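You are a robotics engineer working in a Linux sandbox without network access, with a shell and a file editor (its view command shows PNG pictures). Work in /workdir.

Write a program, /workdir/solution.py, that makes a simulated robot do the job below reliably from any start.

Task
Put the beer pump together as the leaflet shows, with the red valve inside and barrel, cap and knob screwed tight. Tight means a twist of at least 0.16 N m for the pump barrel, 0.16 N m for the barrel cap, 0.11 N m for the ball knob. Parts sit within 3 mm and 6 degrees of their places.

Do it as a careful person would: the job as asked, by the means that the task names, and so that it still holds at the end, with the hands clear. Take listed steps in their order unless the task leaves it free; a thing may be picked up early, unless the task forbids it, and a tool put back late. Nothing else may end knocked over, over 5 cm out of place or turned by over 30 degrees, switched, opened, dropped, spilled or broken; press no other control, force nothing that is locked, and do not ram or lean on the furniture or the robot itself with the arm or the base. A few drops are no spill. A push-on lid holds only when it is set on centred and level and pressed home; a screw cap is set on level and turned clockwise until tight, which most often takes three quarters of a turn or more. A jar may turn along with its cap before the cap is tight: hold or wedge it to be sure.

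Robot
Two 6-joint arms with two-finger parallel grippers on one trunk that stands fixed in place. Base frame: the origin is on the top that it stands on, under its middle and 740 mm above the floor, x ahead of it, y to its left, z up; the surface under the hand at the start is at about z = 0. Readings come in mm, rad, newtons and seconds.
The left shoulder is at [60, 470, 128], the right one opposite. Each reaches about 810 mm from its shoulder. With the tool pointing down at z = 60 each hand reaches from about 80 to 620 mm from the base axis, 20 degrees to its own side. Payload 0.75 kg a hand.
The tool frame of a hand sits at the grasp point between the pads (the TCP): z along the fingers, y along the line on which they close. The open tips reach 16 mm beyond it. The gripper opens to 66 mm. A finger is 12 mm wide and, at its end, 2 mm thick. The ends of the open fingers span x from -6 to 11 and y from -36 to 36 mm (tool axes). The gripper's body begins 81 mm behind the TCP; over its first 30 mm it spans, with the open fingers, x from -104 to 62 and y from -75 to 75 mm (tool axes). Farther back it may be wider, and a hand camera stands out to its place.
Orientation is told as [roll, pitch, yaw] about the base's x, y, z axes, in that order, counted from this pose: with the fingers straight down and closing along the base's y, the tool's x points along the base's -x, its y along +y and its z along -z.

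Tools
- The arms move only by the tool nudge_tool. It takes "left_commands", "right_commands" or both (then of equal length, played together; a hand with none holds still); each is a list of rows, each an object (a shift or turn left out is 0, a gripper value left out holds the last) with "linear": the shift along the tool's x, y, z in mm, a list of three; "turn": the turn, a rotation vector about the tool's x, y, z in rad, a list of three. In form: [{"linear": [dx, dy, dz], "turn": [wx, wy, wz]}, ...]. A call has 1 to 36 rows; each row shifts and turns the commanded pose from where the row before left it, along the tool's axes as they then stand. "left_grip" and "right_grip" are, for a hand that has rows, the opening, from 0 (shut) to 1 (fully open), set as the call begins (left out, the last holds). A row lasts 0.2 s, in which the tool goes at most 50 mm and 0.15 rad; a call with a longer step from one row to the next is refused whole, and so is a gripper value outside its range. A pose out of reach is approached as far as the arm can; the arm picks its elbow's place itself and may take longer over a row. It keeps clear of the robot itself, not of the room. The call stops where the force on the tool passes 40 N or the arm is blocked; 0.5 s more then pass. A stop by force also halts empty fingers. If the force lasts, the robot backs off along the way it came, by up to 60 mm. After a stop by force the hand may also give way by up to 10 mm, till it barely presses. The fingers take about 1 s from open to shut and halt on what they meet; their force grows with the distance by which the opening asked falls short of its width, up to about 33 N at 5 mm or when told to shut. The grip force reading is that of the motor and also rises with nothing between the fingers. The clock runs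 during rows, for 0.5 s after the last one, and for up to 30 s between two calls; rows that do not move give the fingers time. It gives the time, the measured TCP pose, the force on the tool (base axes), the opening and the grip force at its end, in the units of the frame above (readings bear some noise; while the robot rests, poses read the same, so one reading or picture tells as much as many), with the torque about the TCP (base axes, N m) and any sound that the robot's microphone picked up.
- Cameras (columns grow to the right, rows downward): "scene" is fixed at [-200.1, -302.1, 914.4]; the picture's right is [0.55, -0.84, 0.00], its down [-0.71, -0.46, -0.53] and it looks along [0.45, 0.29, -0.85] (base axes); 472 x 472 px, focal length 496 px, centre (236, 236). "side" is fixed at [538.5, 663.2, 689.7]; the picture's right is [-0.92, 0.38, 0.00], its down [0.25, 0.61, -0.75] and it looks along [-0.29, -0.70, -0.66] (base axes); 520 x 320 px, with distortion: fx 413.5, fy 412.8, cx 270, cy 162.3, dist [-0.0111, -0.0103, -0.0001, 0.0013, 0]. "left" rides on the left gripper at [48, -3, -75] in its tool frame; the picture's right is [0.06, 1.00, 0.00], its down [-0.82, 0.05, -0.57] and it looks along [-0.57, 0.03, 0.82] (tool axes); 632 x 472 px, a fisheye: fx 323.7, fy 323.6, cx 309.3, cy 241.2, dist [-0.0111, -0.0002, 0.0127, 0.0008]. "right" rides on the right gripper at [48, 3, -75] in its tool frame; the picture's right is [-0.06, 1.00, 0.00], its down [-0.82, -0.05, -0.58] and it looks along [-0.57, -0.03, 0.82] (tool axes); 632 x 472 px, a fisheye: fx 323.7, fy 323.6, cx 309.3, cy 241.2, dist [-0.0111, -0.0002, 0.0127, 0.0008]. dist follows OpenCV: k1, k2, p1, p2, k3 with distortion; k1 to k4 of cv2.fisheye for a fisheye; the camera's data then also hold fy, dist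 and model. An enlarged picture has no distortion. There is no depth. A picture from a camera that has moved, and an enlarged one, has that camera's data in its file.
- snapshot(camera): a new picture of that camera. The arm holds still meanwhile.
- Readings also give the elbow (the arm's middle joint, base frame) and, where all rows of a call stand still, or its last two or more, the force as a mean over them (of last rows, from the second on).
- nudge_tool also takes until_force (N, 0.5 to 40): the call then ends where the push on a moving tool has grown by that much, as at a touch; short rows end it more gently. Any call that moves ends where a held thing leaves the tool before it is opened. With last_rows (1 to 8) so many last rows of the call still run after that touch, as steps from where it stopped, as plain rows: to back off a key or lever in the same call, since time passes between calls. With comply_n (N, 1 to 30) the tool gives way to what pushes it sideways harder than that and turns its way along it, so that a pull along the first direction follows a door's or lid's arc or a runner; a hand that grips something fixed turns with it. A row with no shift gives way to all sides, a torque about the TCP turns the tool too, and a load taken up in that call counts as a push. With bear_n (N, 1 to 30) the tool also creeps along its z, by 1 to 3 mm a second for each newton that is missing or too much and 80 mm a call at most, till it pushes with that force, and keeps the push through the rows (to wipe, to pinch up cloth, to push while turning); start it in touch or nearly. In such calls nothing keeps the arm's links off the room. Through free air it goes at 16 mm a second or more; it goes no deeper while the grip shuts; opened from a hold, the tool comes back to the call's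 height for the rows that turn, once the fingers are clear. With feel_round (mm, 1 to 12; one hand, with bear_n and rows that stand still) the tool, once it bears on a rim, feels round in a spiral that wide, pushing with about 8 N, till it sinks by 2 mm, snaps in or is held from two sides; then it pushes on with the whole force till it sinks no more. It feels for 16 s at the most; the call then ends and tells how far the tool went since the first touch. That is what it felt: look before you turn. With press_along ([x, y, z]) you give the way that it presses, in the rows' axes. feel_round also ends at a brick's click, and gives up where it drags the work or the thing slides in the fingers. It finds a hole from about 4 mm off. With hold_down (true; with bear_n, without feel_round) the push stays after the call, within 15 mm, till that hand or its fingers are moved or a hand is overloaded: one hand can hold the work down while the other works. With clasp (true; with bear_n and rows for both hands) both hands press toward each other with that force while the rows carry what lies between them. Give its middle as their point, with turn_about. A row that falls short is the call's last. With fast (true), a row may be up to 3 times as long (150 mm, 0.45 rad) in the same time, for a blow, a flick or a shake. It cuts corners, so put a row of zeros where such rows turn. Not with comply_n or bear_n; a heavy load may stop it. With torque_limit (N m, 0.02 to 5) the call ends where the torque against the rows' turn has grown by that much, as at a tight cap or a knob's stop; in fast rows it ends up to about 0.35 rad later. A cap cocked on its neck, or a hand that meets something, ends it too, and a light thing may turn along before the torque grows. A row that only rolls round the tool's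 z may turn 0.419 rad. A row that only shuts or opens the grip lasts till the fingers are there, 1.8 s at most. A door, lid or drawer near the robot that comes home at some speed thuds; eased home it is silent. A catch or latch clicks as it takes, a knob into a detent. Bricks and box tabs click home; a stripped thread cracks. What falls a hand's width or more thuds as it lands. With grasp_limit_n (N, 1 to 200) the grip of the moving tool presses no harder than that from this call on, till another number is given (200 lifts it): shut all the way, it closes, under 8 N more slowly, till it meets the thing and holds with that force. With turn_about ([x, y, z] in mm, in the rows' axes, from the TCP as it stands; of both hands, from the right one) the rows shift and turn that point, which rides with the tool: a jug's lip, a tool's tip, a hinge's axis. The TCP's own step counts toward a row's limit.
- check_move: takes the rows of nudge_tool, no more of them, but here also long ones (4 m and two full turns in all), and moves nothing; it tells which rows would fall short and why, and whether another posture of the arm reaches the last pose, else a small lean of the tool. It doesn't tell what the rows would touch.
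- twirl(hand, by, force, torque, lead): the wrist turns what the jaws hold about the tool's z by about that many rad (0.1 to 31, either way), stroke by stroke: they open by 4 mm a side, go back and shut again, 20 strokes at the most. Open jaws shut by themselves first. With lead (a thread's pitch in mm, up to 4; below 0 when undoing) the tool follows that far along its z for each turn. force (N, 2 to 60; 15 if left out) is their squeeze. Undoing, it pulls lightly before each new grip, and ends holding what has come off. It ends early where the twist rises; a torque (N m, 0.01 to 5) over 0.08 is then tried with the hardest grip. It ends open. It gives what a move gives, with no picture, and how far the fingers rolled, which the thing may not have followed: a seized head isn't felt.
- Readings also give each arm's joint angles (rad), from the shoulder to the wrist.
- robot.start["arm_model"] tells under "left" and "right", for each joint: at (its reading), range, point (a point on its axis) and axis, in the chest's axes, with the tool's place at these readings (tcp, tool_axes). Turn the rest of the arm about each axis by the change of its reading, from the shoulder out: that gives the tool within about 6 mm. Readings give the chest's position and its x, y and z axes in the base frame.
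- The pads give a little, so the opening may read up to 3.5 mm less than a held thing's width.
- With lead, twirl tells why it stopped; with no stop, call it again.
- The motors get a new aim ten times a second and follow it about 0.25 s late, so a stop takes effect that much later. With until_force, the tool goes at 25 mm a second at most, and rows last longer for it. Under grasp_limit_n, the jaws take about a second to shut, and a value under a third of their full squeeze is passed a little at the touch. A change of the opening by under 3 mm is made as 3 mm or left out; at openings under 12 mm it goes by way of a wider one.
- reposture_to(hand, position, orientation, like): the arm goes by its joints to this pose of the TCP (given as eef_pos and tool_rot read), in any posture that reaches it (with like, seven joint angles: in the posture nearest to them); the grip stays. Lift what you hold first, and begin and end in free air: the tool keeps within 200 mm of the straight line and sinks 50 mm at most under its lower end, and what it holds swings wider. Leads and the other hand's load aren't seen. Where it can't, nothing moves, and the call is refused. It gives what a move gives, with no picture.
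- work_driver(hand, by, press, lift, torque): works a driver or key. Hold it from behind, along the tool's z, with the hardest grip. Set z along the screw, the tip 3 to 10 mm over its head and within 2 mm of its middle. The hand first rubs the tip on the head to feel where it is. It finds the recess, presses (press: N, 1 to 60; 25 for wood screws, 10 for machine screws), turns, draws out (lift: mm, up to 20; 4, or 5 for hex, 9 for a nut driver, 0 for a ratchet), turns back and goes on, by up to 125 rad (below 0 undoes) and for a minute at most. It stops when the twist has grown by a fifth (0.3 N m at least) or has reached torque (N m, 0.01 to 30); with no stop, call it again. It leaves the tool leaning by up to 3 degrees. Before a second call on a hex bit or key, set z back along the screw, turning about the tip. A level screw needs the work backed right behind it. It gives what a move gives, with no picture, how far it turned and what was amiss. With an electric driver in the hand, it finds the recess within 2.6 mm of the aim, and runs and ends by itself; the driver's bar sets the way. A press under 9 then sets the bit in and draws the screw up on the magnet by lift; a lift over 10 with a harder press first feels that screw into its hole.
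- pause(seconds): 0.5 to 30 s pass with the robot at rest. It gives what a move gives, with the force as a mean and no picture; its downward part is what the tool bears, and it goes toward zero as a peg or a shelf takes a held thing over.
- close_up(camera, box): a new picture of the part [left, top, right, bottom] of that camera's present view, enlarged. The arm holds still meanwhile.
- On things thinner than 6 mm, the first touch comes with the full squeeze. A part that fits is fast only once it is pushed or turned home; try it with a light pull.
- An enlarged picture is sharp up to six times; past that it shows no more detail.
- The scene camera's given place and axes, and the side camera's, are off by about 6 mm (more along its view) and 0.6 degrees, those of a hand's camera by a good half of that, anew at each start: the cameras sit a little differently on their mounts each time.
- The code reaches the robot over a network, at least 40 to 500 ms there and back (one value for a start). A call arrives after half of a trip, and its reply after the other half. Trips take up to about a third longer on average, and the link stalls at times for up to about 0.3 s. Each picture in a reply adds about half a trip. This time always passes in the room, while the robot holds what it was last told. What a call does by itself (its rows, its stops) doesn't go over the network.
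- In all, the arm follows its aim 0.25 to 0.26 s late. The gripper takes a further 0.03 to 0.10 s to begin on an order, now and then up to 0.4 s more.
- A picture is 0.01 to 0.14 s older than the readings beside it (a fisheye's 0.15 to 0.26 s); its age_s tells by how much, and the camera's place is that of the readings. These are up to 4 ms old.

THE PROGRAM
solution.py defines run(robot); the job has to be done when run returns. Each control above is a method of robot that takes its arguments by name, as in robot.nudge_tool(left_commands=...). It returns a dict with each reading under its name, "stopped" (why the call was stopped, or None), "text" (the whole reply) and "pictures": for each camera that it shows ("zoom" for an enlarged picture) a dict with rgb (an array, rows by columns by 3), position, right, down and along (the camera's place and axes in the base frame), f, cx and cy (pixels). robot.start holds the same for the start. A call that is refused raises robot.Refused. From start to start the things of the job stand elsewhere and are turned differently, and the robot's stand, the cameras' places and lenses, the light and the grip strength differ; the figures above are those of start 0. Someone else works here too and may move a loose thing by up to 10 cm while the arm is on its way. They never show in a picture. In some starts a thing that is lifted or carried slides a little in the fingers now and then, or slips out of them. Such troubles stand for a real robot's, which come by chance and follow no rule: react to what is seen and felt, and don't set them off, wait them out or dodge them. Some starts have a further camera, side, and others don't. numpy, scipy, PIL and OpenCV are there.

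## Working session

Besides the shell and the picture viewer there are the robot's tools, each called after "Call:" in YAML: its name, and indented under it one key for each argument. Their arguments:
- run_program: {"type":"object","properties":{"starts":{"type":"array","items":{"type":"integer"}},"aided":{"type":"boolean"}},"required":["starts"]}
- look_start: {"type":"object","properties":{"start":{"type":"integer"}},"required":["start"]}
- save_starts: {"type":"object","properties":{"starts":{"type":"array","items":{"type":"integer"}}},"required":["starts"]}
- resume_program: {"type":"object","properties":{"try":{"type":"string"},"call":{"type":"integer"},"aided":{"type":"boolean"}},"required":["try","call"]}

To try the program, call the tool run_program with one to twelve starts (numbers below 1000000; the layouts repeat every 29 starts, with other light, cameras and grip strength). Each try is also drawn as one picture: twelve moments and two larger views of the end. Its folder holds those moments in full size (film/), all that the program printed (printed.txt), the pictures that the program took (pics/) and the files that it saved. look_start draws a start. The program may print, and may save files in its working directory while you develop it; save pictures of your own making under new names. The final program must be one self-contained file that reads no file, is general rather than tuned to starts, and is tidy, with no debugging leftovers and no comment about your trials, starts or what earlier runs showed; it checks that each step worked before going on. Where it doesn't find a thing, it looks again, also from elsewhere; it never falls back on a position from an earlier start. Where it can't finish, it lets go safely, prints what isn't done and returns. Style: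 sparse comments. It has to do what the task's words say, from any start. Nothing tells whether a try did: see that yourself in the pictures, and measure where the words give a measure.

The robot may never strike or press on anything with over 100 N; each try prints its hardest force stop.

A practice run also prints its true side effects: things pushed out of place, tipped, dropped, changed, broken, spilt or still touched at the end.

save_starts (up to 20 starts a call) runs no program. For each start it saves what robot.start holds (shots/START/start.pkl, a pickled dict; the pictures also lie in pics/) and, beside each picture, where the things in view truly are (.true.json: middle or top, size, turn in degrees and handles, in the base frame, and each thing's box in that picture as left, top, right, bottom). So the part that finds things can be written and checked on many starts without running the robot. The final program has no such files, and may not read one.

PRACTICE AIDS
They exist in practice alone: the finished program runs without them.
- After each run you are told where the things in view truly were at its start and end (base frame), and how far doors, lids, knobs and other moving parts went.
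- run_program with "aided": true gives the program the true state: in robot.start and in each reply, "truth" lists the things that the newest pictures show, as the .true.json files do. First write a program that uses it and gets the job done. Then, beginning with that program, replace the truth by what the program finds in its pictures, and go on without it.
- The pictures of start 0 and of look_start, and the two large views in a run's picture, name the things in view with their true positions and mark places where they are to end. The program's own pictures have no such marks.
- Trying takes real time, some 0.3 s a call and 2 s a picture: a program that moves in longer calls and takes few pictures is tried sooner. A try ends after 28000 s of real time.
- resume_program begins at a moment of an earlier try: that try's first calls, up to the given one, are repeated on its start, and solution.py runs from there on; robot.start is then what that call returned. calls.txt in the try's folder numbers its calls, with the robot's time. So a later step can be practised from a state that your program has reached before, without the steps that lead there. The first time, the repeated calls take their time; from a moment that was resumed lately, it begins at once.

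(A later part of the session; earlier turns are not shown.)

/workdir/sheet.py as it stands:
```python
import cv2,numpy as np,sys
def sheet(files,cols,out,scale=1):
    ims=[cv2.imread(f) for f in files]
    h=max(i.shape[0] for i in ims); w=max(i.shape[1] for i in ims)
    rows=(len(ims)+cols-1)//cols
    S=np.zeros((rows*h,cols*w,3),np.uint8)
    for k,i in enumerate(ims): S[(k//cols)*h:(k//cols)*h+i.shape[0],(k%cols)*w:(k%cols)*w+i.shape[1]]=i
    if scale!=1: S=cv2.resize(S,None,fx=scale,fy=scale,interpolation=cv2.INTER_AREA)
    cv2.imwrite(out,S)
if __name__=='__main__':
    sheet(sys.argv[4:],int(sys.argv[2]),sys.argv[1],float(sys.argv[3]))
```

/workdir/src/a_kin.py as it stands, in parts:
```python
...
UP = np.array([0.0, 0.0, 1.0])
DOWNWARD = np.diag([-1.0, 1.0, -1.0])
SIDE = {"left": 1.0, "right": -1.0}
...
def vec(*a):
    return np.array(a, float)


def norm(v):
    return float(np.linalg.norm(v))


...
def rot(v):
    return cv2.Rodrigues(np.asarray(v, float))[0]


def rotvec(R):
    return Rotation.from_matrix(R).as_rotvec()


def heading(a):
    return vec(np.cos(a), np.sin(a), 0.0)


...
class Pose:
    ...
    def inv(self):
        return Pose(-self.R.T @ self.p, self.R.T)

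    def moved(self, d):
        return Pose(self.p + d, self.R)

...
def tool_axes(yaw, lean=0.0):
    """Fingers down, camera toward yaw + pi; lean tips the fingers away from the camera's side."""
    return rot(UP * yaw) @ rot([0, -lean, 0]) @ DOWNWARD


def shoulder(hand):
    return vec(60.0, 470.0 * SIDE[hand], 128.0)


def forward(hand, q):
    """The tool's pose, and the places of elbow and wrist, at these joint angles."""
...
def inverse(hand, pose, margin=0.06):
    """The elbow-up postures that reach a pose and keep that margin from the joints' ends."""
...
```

```bash
cd /workdir; cat > exp/base.py <<'E'
import pickle
class Rig:
    def __init__(self, robot):
        self.robot=robot; self.last=robot.start; self.log=[]
        self.cmd={h:self.read(h) for h in SIDE}
    def read(self,h):
        return Pose(self.last[h+'_eef_pos'],Rotation.from_euler('xyz',self.last[h+'_tool_rot']).as_matrix()@DOWNWARD)
    def q(self,h): return np.delete(self.last[h+'_joint angles'],2)
    def call(self,name,**k):
        r=getattr(self.robot,name)(**k)
        if 'clock' in r: self.last=r
        if r['stopped']: print('STOP',name,r['stopped'])
        return r
    def rows(self,a,poses):
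        out=[]
        for b in poses:
            d=a.inv()@b; out.append({'linear':d.p.tolist(),'turn':rotvec(d.R).tolist()}); a=b
        return out
    def play(self,h,poses,**k):
        for i in range(0,len(poses),36):
            r=self.call('nudge_tool',**{h+'_commands':self.rows(self.cmd[h],poses[i:i+36])},**k)
            self.cmd[h]=poses[i:i+36][-1]
            if r['stopped']: self.cmd[h]=self.read(h); break
        return r
    def line(self,h,b,step=35,turn=0.13,**k):
        a=self.cmd[h]; w=rotvec(a.R.T@b.R)
        n=max(1,int(np.ceil(max(norm(b.p-a.p)/step,norm(w)/turn))))
        return self.play(h,[Pose(a.p+(b.p-a.p)*t,a.R@rot(w*t)) for t in np.linspace(0,1,n+1)[1:]],**k)
    def joint(self,h,b,**k):
        q0=min(inverse(h,self.cmd[h],-0.02),key=lambda q:norm(q-self.q(h)))
        q1=min(inverse(h,b),key=lambda q:norm(q-q0))
        P=[forward(h,q0+(q1-q0)*t)[0] for t in np.linspace(0,1,200)]
        out=[];a=self.cmd[h]
        for x in P:
            if norm(x.p-a.p)>32 or norm(rotvec(a.R.T@x.R))>0.115: out.append(x);a=x
        return self.play(h,out+[b],**k)
    def grip(self,h,g,**k):
        return self.call('nudge_tool',**{h+'_commands':[{}],h+'_grip':g},**k)
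    def cam(self,h):
        c=self.robot.start['pictures'][h]
        if h not in SIDE: return Pose(c['position'],np.c_[c['right'],c['down'],c['along']])
        s=SIDE[h]
        M=Pose([48,-3*s,-74.5],rot([-0.4905,-0.4612,1.4597] if s>0 else [-0.4687,-0.4979,1.5745]))
        return self.read(h)@M
    def px(self,h,X):
        c=self.robot.start['pictures'][h]; x=self.cam(h).inv()(np.atleast_2d(X))
        if h in SIDE:
            r=np.hypot(x[:,0],x[:,1]); th=np.arctan2(r,x[:,2]); k=c['dist']
            d=th*(1+k[0]*th**2+k[1]*th**4+k[2]*th**6+k[3]*th**8)
            return c['f']*x[:,:2]*(d/(r+1e-9))[:,None]+[c['cx'],c['cy']]
        return c['f']*x[:,:2]/x[:,2:]+[c['cx'],c['cy']]
    def zoom(self,h,X,rad,tag=''):
        pts=np.array(X)+rad*np.r_[np.eye(3),-np.eye(3)]
        u=self.px(h,pts); H,W=self.robot.start['pictures'][h]['rgb'].shape[:2]
        lo=np.clip(u.min(0),0,[W-20,H-20]); hi=np.clip(u.max(0),lo+20,[W,H])
        box=[int(lo[0]),int(lo[1]),int(hi[0]),int(hi[1])]
        try: r=self.robot.close_up(camera=h,box=box)
        except self.robot.Refused as e:
            print('refused',box,e); return
        self.keep(h,r['pictures']['zoom'],r,tag,box)
    def snap(self,h,tag=''):
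        r=self.robot.snapshot(camera=h); self.keep(h,r['pictures'][h],r,tag,None)
    def keep(self,h,pic,r,tag,box):
        d=dict(cam=h,pic=pic,tag=tag,box=box,truth=r.get('truth'),read={k:v for k,v in self.last.items() if k not in('pictures','text','arm_model')},cmd={k:(v.p,v.R) for k,v in self.cmd.items()})
        pickle.dump(d,open('rec%03d.pkl'%len(self.log),'wb')); self.log.append(tag)
def truth(r):
    return {t['name']:t for t in r['truth']}
E
cat > exp/e1.py <<'E'
def run(robot):
    g=Rig(robot); T=truth(robot.start); B=np.array(T['beer pump body']['centre'])
    rng=np.random.default_rng(int(abs(robot.start['left_eef_pos'][1])*10))
    for h,o in (('right','left'),('left','right')):
        g.line(o,Pose([230,330*SIDE[o],300],tool_axes(0)))
        g.line(h,Pose([250,100*SIDE[h],280],tool_axes(0)))
        n=0
        while n<22:
            yaw=rng.uniform(-2.2,2.2)-SIDE[h]*1.0; lean=rng.uniform(-0.6,0.3) if n%2 else 0
            R=tool_axes(yaw,lean)
            if n%4==3: R=R@rot([rng.uniform(-.5,.5),0,0])
            d=rng.uniform(90,220)
            p=B-R@vec(rng.uniform(0,70),rng.uniform(-40,40),d)
            P=Pose(p,R)
            if p[2]<150 or p[0]>400 or p[0]<170 or p[1]*SIDE[h]<-120 or p[1]>200: continue
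            qs=[q for q in inverse(h,P) if q[4]>0.5 and abs(q[3])<1.2]
            if not qs or forward(h,qs[0])[2][0]>420 or forward(h,qs[0])[2][0]<120: continue
            g.joint(h,P); g.call('pause',seconds=0.6); g.zoom(h,B,80,'body'); n+=1
        g.joint(h,Pose([250,100*SIDE[h],280],tool_axes(0)))
E
cat src/a_kin.py exp/base.py exp/e1.py > solution.py
```

```text
(no output)
```

Call:
run_program:
  starts: [20,9,16]
  aided: true

```text
start 20: the program ran to its end; ended at 290 s after 138 calls; force stops 0; side effects: none; picture: runs/005_start20/film.png
truly, at the start (base frame, mm): check valve middle [162.0, 109.0, 12.0], turned -134.0 degrees; pump plunger middle [400.0, 372.0, 88.0], turned -135.0 degrees; pump barrel middle [312.0, -189.0, 21.0], turned 73.0 degrees; barrel cap middle [391.0, -59.0, 12.0], turned -118.0 degrees; ball knob middle [298.0, -291.0, 17.0], turned -89.0 degrees; beer pump body middle [293.0, 50.0, 42.0], turned -90.0 degrees; drying block middle [315.0, 295.0, 9.0], turned -90.0 degrees; leaflet middle [605.0, 39.0, 133.0], turned -108.0 degrees
truly, at the end (base frame, mm): check valve middle [162.0, 109.0, 12.0], turned -134.0 degrees; pump plunger middle [400.0, 372.0, 88.0], turned -135.0 degrees; pump barrel middle [312.0, -189.0, 21.0], turned 73.0 degrees; barrel cap middle [391.0, -59.0, 12.0], turned -118.0 degrees; ball knob middle [298.0, -291.0, 17.0], turned -89.0 degrees; beer pump body middle [293.0, 50.0, 42.0], turned -90.0 degrees; drying block middle [315.0, 295.0, 9.0], turned -90.0 degrees; leaflet middle [605.0, 39.0, 133.0], turned -108.0 degrees

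start 9: the program ran to its end; ended at 205 s after 139 calls; force stops 0; side effects: none; picture: runs/005_start9/film.png
truly, at the start (base frame, mm): check valve middle [197.0, 130.0, 12.0], turned 164.0 degrees; pump plunger middle [117.0, 245.0, 88.0], turned 144.0 degrees; pump barrel middle [424.0, 15.0, 21.0], turned 41.0 degrees; barrel cap middle [433.0, -184.0, 12.0], turned -168.0 degrees; ball knob middle [243.0, -78.0, 17.0], turned -174.0 degrees; beer pump body middle [293.0, 50.0, 42.0], turned -90.0 degrees; drying block middle [315.0, 295.0, 9.0], turned -90.0 degrees; leaflet middle [637.0, 151.0, 133.0], turned -89.0 degrees
truly, at the end (base frame, mm): check valve middle [197.0, 130.0, 12.0], turned 164.0 degrees; pump plunger middle [117.0, 245.0, 88.0], turned 144.0 degrees; pump barrel middle [424.0, 15.0, 21.0], turned 41.0 degrees; barrel cap middle [433.0, -184.0, 12.0], turned -168.0 degrees; ball knob middle [243.0, -78.0, 17.0], turned -174.0 degrees; beer pump body middle [293.0, 50.0, 42.0], turned -90.0 degrees; drying block middle [315.0, 295.0, 9.0], turned -90.0 degrees; leaflet middle [637.0, 151.0, 133.0], turned -89.0 degrees

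start 16: the program ran to its end; ended at 221 s after 138 calls; force stops 0; side effects: none; picture: runs/005_start16/film.png
truly, at the start (base frame, mm): check valve middle [203.0, 20.0, 12.0], turned -2.0 degrees; pump plunger middle [99.0, 250.0, 88.0], turned 108.0 degrees; pump barrel middle [159.0, -111.0, 21.0], turned 54.0 degrees; barrel cap middle [316.0, -243.0, 12.0], turned 61.0 degrees; ball knob middle [321.0, -120.0, 17.0], turned 50.0 degrees; beer pump body middle [293.0, 50.0, 42.0], turned -90.0 degrees; drying block middle [315.0, 295.0, 9.0], turned -90.0 degrees; leaflet middle [629.0, 59.0, 133.0], turned -93.0 degrees
truly, at the end (base frame, mm): check valve middle [203.0, 20.0, 12.0], turned -2.0 degrees; pump plunger middle [99.0, 250.0, 88.0], turned 108.0 degrees; pump barrel middle [159.0, -111.0, 21.0], turned 54.0 degrees; barrel cap middle [316.0, -243.0, 12.0], turned 61.0 degrees; ball knob middle [321.0, -120.0, 17.0], turned 50.0 degrees; beer pump body middle [293.0, 50.0, 42.0], turned -90.0 degrees; drying block middle [315.0, 295.0, 9.0], turned -90.0 degrees; leaflet middle [629.0, 59.0, 133.0], turned -93.0 degrees
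```

```bash
cd /workdir; du -sh runs/005_start20; df -h /workdir | tail -1; python3 sheet.py v/a.png 6 0.5 $(ls runs/005_start20/pics/*zoom.png | head -24)
```

```text
77M	runs/005_start20
/dev/vda        252G  1.7G   80G   3% /
```

View /workdir/v/a.png

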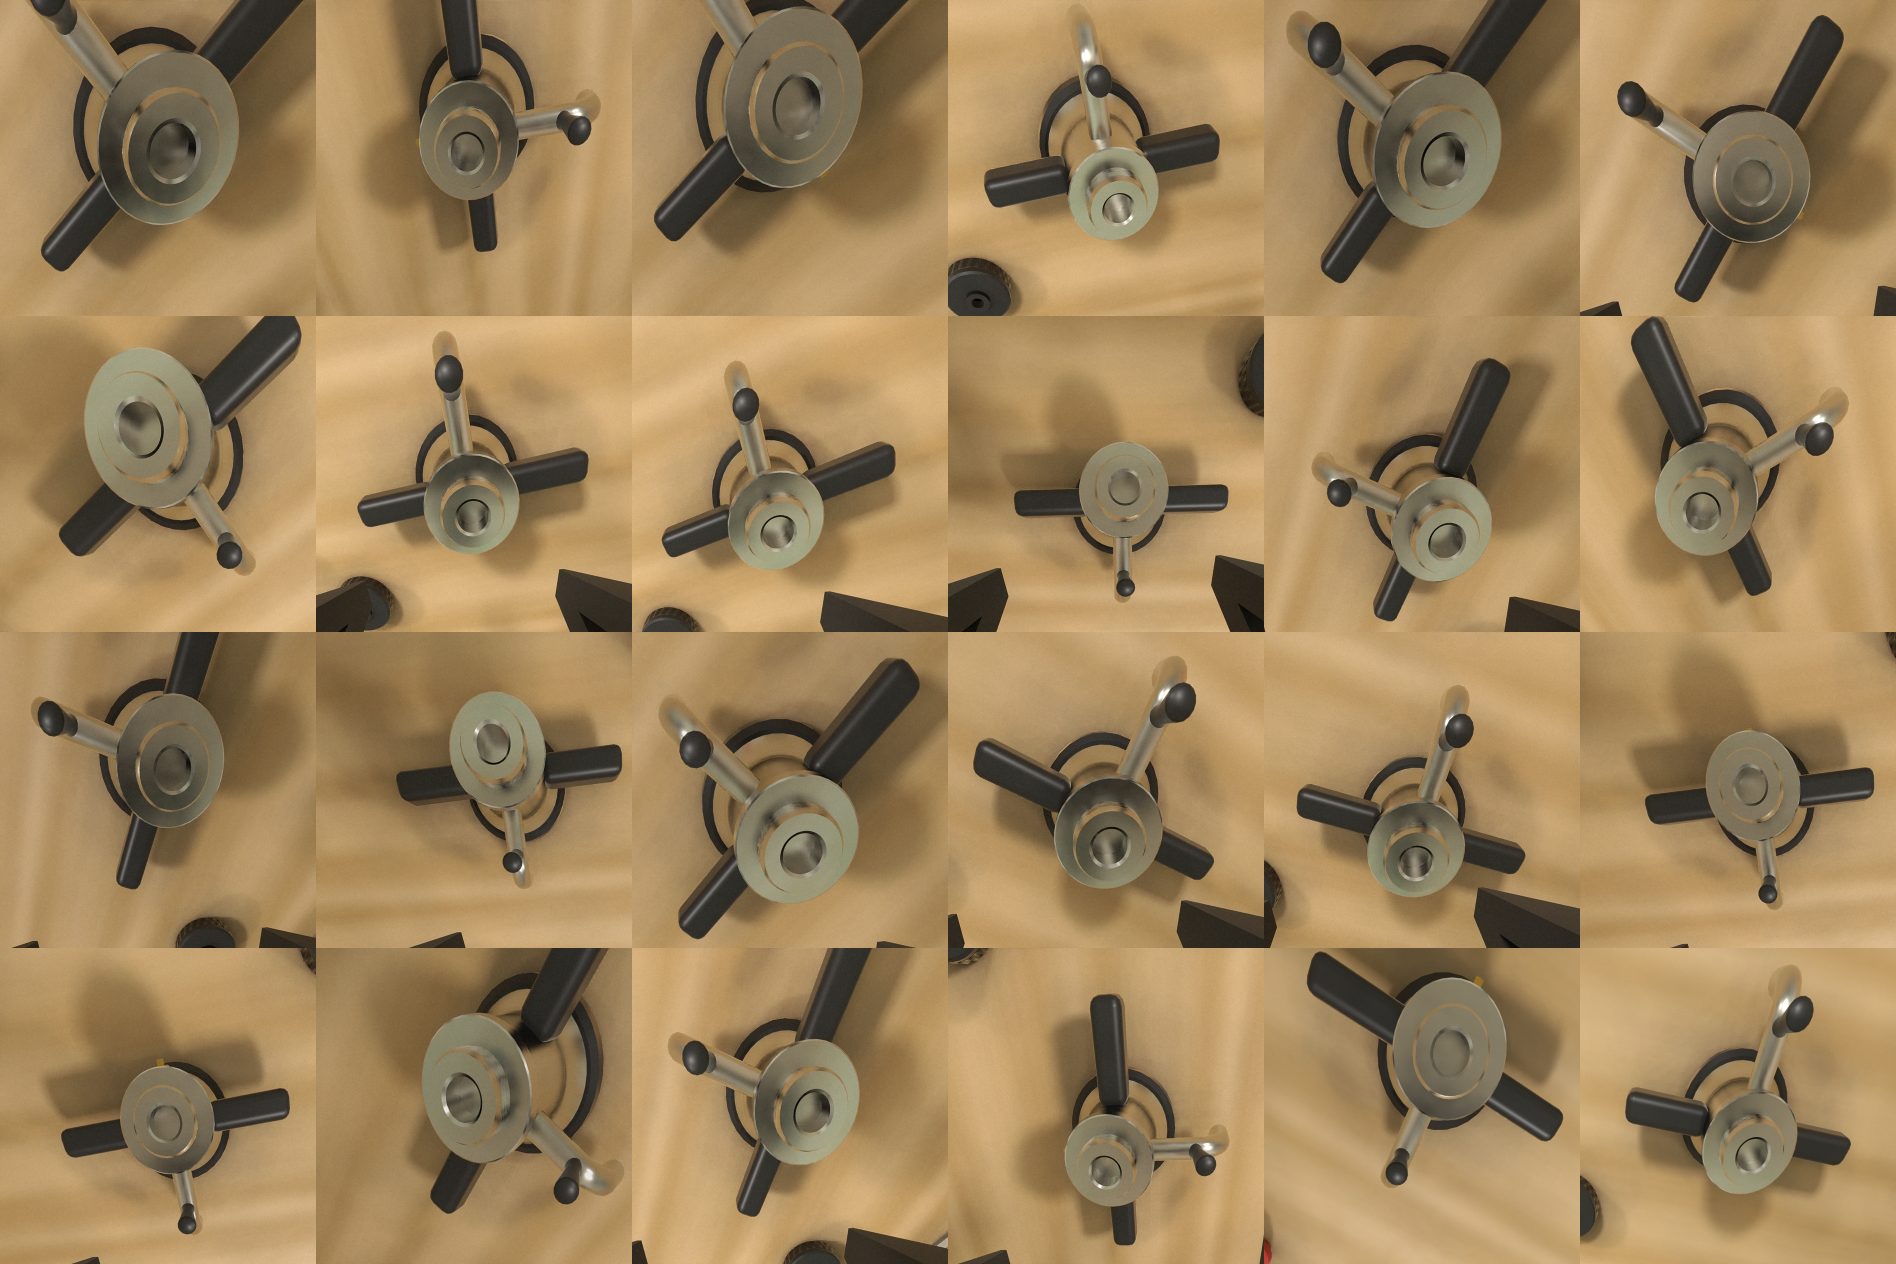

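```bash
cd /workdir; cat > exp/e2.py <<'E'
def run(robot):
    g=Rig(robot); T=truth(robot.start)
    def view(h,name,rad,dist,z,lean,off=0,X=None):
        X=np.array(T[name]['centre']) if X is None else X; d=X-shoulder(h); a=np.arctan2(d[1],d[0])+off
        p=X-dist*heading(a); p[2]=z
        P=Pose(p,tool_axes(a,lean))
        if not inverse(h,P): print('no',name); return
        g.joint(h,P.moved(UP*70)); g.line(h,P); g.call('pause',seconds=0.6)
        print(name,np.round(g.read(h).p-P.p,1),np.round(g.q(h),2),np.round(inverse(h,P),2))
        g.zoom(h,X,rad,name)
        return X,P
    g.line('left',Pose([230,330,300],tool_axes(0)))
    h='right'
    g.line(h,Pose([200,-300,250],tool_axes(0.8)))
    for name,rad in (('ball knob',35),('pump barrel',85),('barrel cap',40)):
        for lean,z,dist,off in ((0,90,-40,0),(0.85,70,30,0.0),(0.85,70,30,0.7)):
            if name=='pump barrel': z+=30; dist+=30 if lean else 0
            r=view(h,name,rad,dist,z,lean,off); g.line(h,g.cmd[h].moved(UP*70))
    for off in (0,0.5,-0.5):
        r=view(h,'beer pump body',80,130,90,0.9,off)
        if r: g.zoom(h,r[0]+UP*32,32,'bodytop'); g.line(h,g.cmd[h].moved(UP*70))
    g.joint(h,Pose([250,-200,200],tool_axes(0)))
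    for c in ('scene','side'): g.zoom(c,g.read(h).p+UP*80,140,'hand')
    g.snap(h,'open'); g.zoom(h,g.read(h).p,45,'open'); g.grip(h,0); g.snap(h,'shut'); g.zoom(h,g.read(h).p,35,'shut');  g.grip(h,1)
    g.joint(h,Pose([250,-300,250],tool_axes(0)))
    h='left'
    for lean,z,dist,off in ((0,90,-40,0),(0.85,60,30,0.0),(0.85,60,30,-0.4)):
        r=view(h,'check valve',25,dist,z,lean,off); g.line(h,g.cmd[h].moved(UP*70))
    g.joint(h,Pose([200,300,250],tool_axes(0)))
    view(h,'drying block',90,-60,160,0); g.line(h,g.cmd[h].moved(UP*70))
    X=np.array(T['pump plunger']['centre'])
    for z in (170,70):
        view(h,'pump plunger',110,100,z,0.8,0); g.zoom(h,X+UP*80,25,'tip'); g.zoom(h,X-UP*80,30,'piston')
    g.line(h,g.cmd[h].moved(UP*120))
E
cat src/a_kin.py exp/base.py exp/e2.py > solution.py
```

```text
(no output)
```

Call:
run_program:
  starts: [20]
  aided: true

```text
start 20: the program crashed; ended at 39 s after 28 calls; force stops 0; side effects: none; picture: runs/006_start20/film.png
truly, at the start (base frame, mm): check valve middle [162.0, 109.0, 12.0], turned -134.0 degrees; pump plunger middle [400.0, 372.0, 88.0], turned -135.0 degrees; pump barrel middle [312.0, -189.0, 21.0], turned 73.0 degrees; barrel cap middle [391.0, -59.0, 12.0], turned -118.0 degrees; ball knob middle [298.0, -291.0, 17.0], turned -89.0 degrees; beer pump body middle [293.0, 50.0, 42.0], turned -90.0 degrees; drying block middle [315.0, 295.0, 9.0], turned -90.0 degrees; leaflet middle [605.0, 39.0, 133.0], turned -108.0 degrees
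truly, at the end (base frame, mm): check valve middle [162.0, 109.0, 12.0], turned -134.0 degrees; pump plunger middle [400.0, 372.0, 88.0], turned -135.0 degrees; pump barrel middle [312.0, -189.0, 21.0], turned 73.0 degrees; barrel cap middle [391.0, -59.0, 12.0], turned -118.0 degrees; ball knob middle [298.0, -291.0, 17.0], turned -89.0 degrees; drying block middle [315.0, 295.0, 9.0], turned -90.0 degrees; beer pump body middle [293.0, 50.0, 42.0], turned -90.0 degrees; leaflet middle [605.0, 39.0, 133.0], turned -108.0 degrees; folded tea towel middle [660.0, -440.0, 8.0], turned -78.0 degrees
ball knob [-1.5  0.8  6.1] [0.65 0.02 2.01 0.   1.1  0.  ] [[ 0.64  0.04  2.    0.    1.1  -0.  ]]
no ball knob
ball knob [1.4 0.5 4.7] [ 0.01 -0.18  2.62  1.21  0.91 -2.24] [[ 0.02 -0.17  2.63  1.21  0.9  -2.23]
 [ 0.02 -0.17  2.63 -1.94 -0.9   0.91]]
pump barrel [ 1.6 -0.6  6.7] [ 0.84  0.23  1.61  0.    1.29 -0.  ] [[ 0.84  0.24  1.62  0.    1.28 -0.  ]]
pump barrel [-1.5  1.3  5.7] [ 0.85 -0.41  2.67 -0.03  0.01  0.04] [[ 0.84 -0.39  2.68 -0.    0.01  0.  ]]
pump barrel [1.4 1.7 7. ] [ 0.29 -0.11  2.39  1.13  0.91 -2.02] [[ 0.28 -0.09  2.39  1.13  0.91 -2.03]
 [ 0.28 -0.09  2.39 -2.01 -0.91  1.11]]
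Traceback (most recent call last):
  File "solution.py", line 203, in run
    r=view(h,name,rad,dist,z,lean,off); g.line(h,g.cmd[h].moved(UP*70))
  File "solution.py", line 193, in view
    g.joint(h,P.moved(UP*70)); g.line(h,P); g.call('pause',seconds=0.6)
    ~~~~~~~^^^^^^^^^^^^^^^^^^
  File "solution.py", line 149, in joint
    q1=min(inverse(h,b),key=lambda q:norm(q-q0))
ValueError: min() iterable argument is empty
```

```bash
cd /workdir; sed -i "s/if not inverse(h,P): print/if not inverse(h,P) or not inverse(h,P.moved(UP*70)): print/; s/off); g.line(h,g.cmd\[h\].moved(UP\*70))/off); r and g.line(h,g.cmd[h].moved(UP*70))/" exp/e2.py; cat src/a_kin.py exp/base.py exp/e2.py > solution.py
```

```text
(no output)
```

Call:
run_program:
  starts: [20]
  aided: true

```text
start 20: the program ran to its end; ended at 121 s after 95 calls; force stops 0; side effects: none; picture: runs/007_start20/film.png
truly, at the start (base frame, mm): check valve middle [162.0, 109.0, 12.0], turned -134.0 degrees; pump plunger middle [400.0, 372.0, 88.0], turned -135.0 degrees; pump barrel middle [312.0, -189.0, 21.0], turned 73.0 degrees; barrel cap middle [391.0, -59.0, 12.0], turned -118.0 degrees; ball knob middle [298.0, -291.0, 17.0], turned -89.0 degrees; beer pump body middle [293.0, 50.0, 42.0], turned -90.0 degrees; drying block middle [315.0, 295.0, 9.0], turned -90.0 degrees; leaflet middle [605.0, 39.0, 133.0], turned -108.0 degrees
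truly, at the end (base frame, mm): check valve middle [162.0, 109.0, 12.0], turned -134.0 degrees; pump plunger middle [400.0, 372.0, 88.0], turned -135.0 degrees; pump barrel middle [330.0, -74.0, 26.0], turned 8.0 degrees; barrel cap middle [391.0, -59.0, 12.0], turned -118.0 degrees; ball knob middle [298.0, -291.0, 17.0], turned -89.0 degrees; drying block middle [315.0, 295.0, 9.0], turned -90.0 degrees; beer pump body middle [293.0, 51.0, 42.0], turned -90.0 degrees
ball knob [-1.8  1.   5.7] [0.65 0.02 2.01 0.   1.1  0.  ] [[ 0.64  0.04  2.    0.    1.1  -0.  ]]
no ball knob
ball knob [1.1 2.7 2.9] [ 0.02 -0.17  2.62  1.22  0.9  -2.24] [[ 0.02 -0.17  2.63  1.21  0.9  -2.23]
 [ 0.02 -0.17  2.63 -1.94 -0.9   0.91]]
pump barrel [1.5 0.5 5.9] [ 0.84  0.23  1.61  0.    1.29 -0.  ] [[ 0.84  0.24  1.62  0.    1.28 -0.  ]]
pump barrel [-0.2  1.5  3.6] [ 0.84 -0.4   2.67 -0.07  0.01  0.07] [[ 0.84 -0.39  2.68 -0.    0.01  0.  ]]
pump barrel [2.6 3.2 5.8] [ 0.29 -0.1   2.38  1.14  0.91 -2.02] [[ 0.28 -0.09  2.39  1.13  0.91 -2.03]
 [ 0.28 -0.09  2.39 -2.01 -0.91  1.11]]
no barrel cap
barrel cap [2.6 1.4 7.8] [ 0.89  0.22  2.07 -0.02 -0.02  0.02] [[ 0.89  0.24  2.08  0.   -0.03 -0.  ]]
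barrel cap [-1.5  0.6  7.7] [ 0.61  0.37  1.84  1.15  0.76 -1.81] [[ 0.6   0.39  1.83  1.16  0.76 -1.82]
 [ 0.6   0.39  1.83 -1.98 -0.76  1.33]]
beer pump body [ 3.4 -1.1  6.8] [ 1.14  0.02  2.31 -0.01 -0.1   0.01] [[ 1.15  0.04  2.32 -0.   -0.11  0.  ]]
beer pump body [1.5 2.4 5.2] [ 0.75  0.2   2.07  1.32  0.68 -1.92] [[ 0.74  0.2   2.08  1.32  0.69 -1.92]
 [ 0.74  0.2   2.08 -1.82 -0.69  1.22]]
beer pump body [ 0.9 -1.9  4. ] [ 1.56  0.19  2.08  1.81 -0.7  -1.22] [[ 1.56  0.2   2.08 -1.32  0.69  1.92]
 [ 1.56  0.2   2.08  1.82 -0.69 -1.22]]
check valve [ 0.8 -3.9  5.6] [ 1.3   0.27  1.67 -0.01  1.2   0.01] [[ 1.3   0.27  1.69 -0.    1.19  0.  ]]
check valve [ 2.1 -2.5  7.5] [ 1.29 -0.16  2.64  0.02 -0.2  -0.01] [[ 1.3  -0.14  2.65 -0.   -0.22  0.  ]]
check valve [  3.8  -5.5 -29.5] [ 0.98  0.07  2.57  1.94  0.55 -2.52] [[ 0.97 -0.06  2.56  1.67  0.52 -2.22]
 [ 0.97 -0.06  2.56 -1.47 -0.52  0.92]]
drying block [ -0.3  -3.6 -28. ] [0.6  0.08 1.8  0.01 1.25 0.  ] [[ 0.6   0.06  1.73 -0.    1.35 -0.  ]]
pump plunger [ -2.3  -1.2 -32.4] [ 0.28 -0.8   2.73  0.03  0.41 -0.02] [[ 0.28 -0.83  2.62 -0.    0.55  0.  ]]
no pump plunger
```

```bash
cd /workdir; python3 sheet.py v/a.png 7 0.42 $(ls runs/007_start20/pics/*zoom.png); ls runs/007_start20/*.pkl | wc -l
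```

```text
28
```

View /workdir/v/a.png

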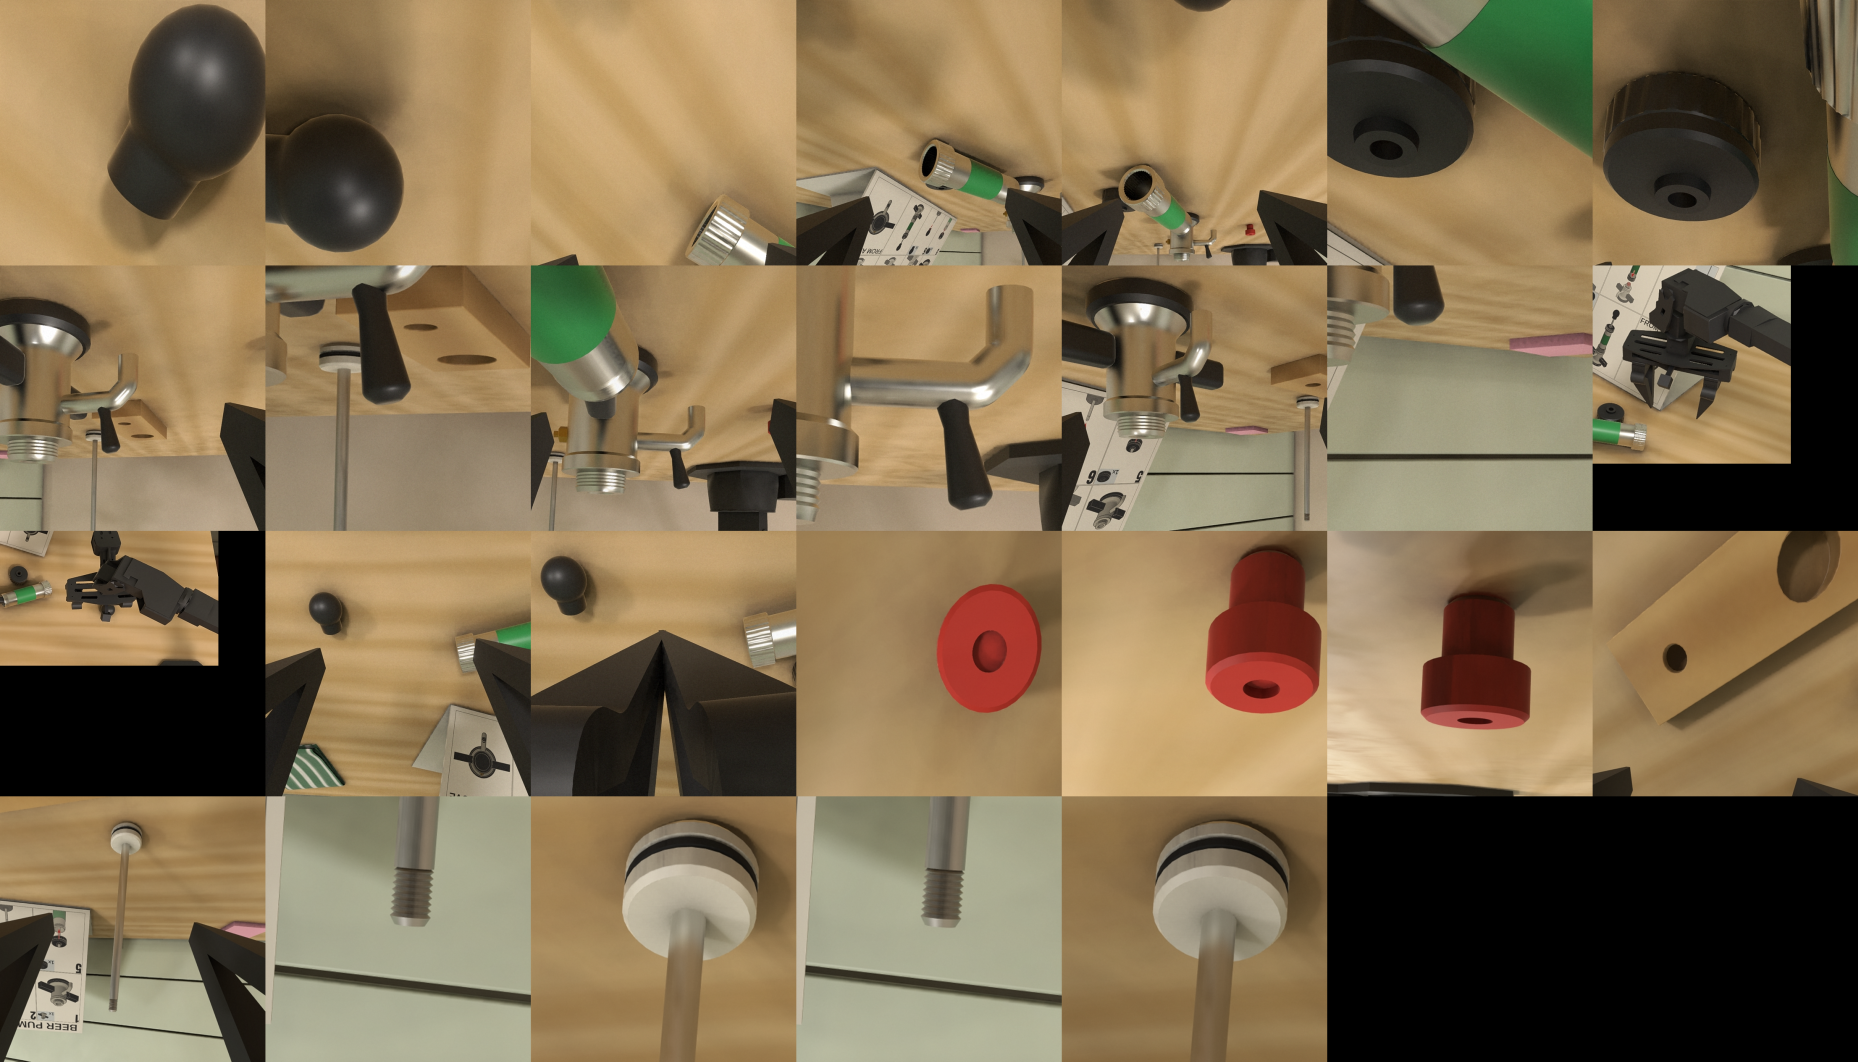

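```bash
cd /workdir; cat > /tmp/t.py <<'E'
import pickle,cv2,numpy as np
ims=[]
for k in (9,11,16,18,14,13):
    d=pickle.load(open('runs/007_start20/rec%03d.pkl'%k,'rb')); print(k,d['tag'],d['box'],d['pic']['f'])
    im=d['pic']['rgb'][...,::-1]
    im=(255*(im/255.)**0.7).astype(np.uint8)
    if d['cam'] in('left','right'): im=im[::-1,::-1]
    S=np.zeros((632,632,3),np.uint8); S[:im.shape[0],:im.shape[1]]=im; ims.append(S)
cv2.imwrite('v/a.png',np.vstack([np.hstack(ims[:3]),np.hstack(ims[3:])]))
E
python3 /tmp/t.py
```

```text
9 beer pump body [202, 71, 425, 286] 789.4
11 beer pump body [203, 72, 406, 286] 844.0
16 open [159, 57, 462, 371] 540.1
18 shut [189, 99, 432, 328] 743.3
14 hand [333, 83, 459, 202] 951.9
13 hand [301, 160, 460, 291] 1867.4
```

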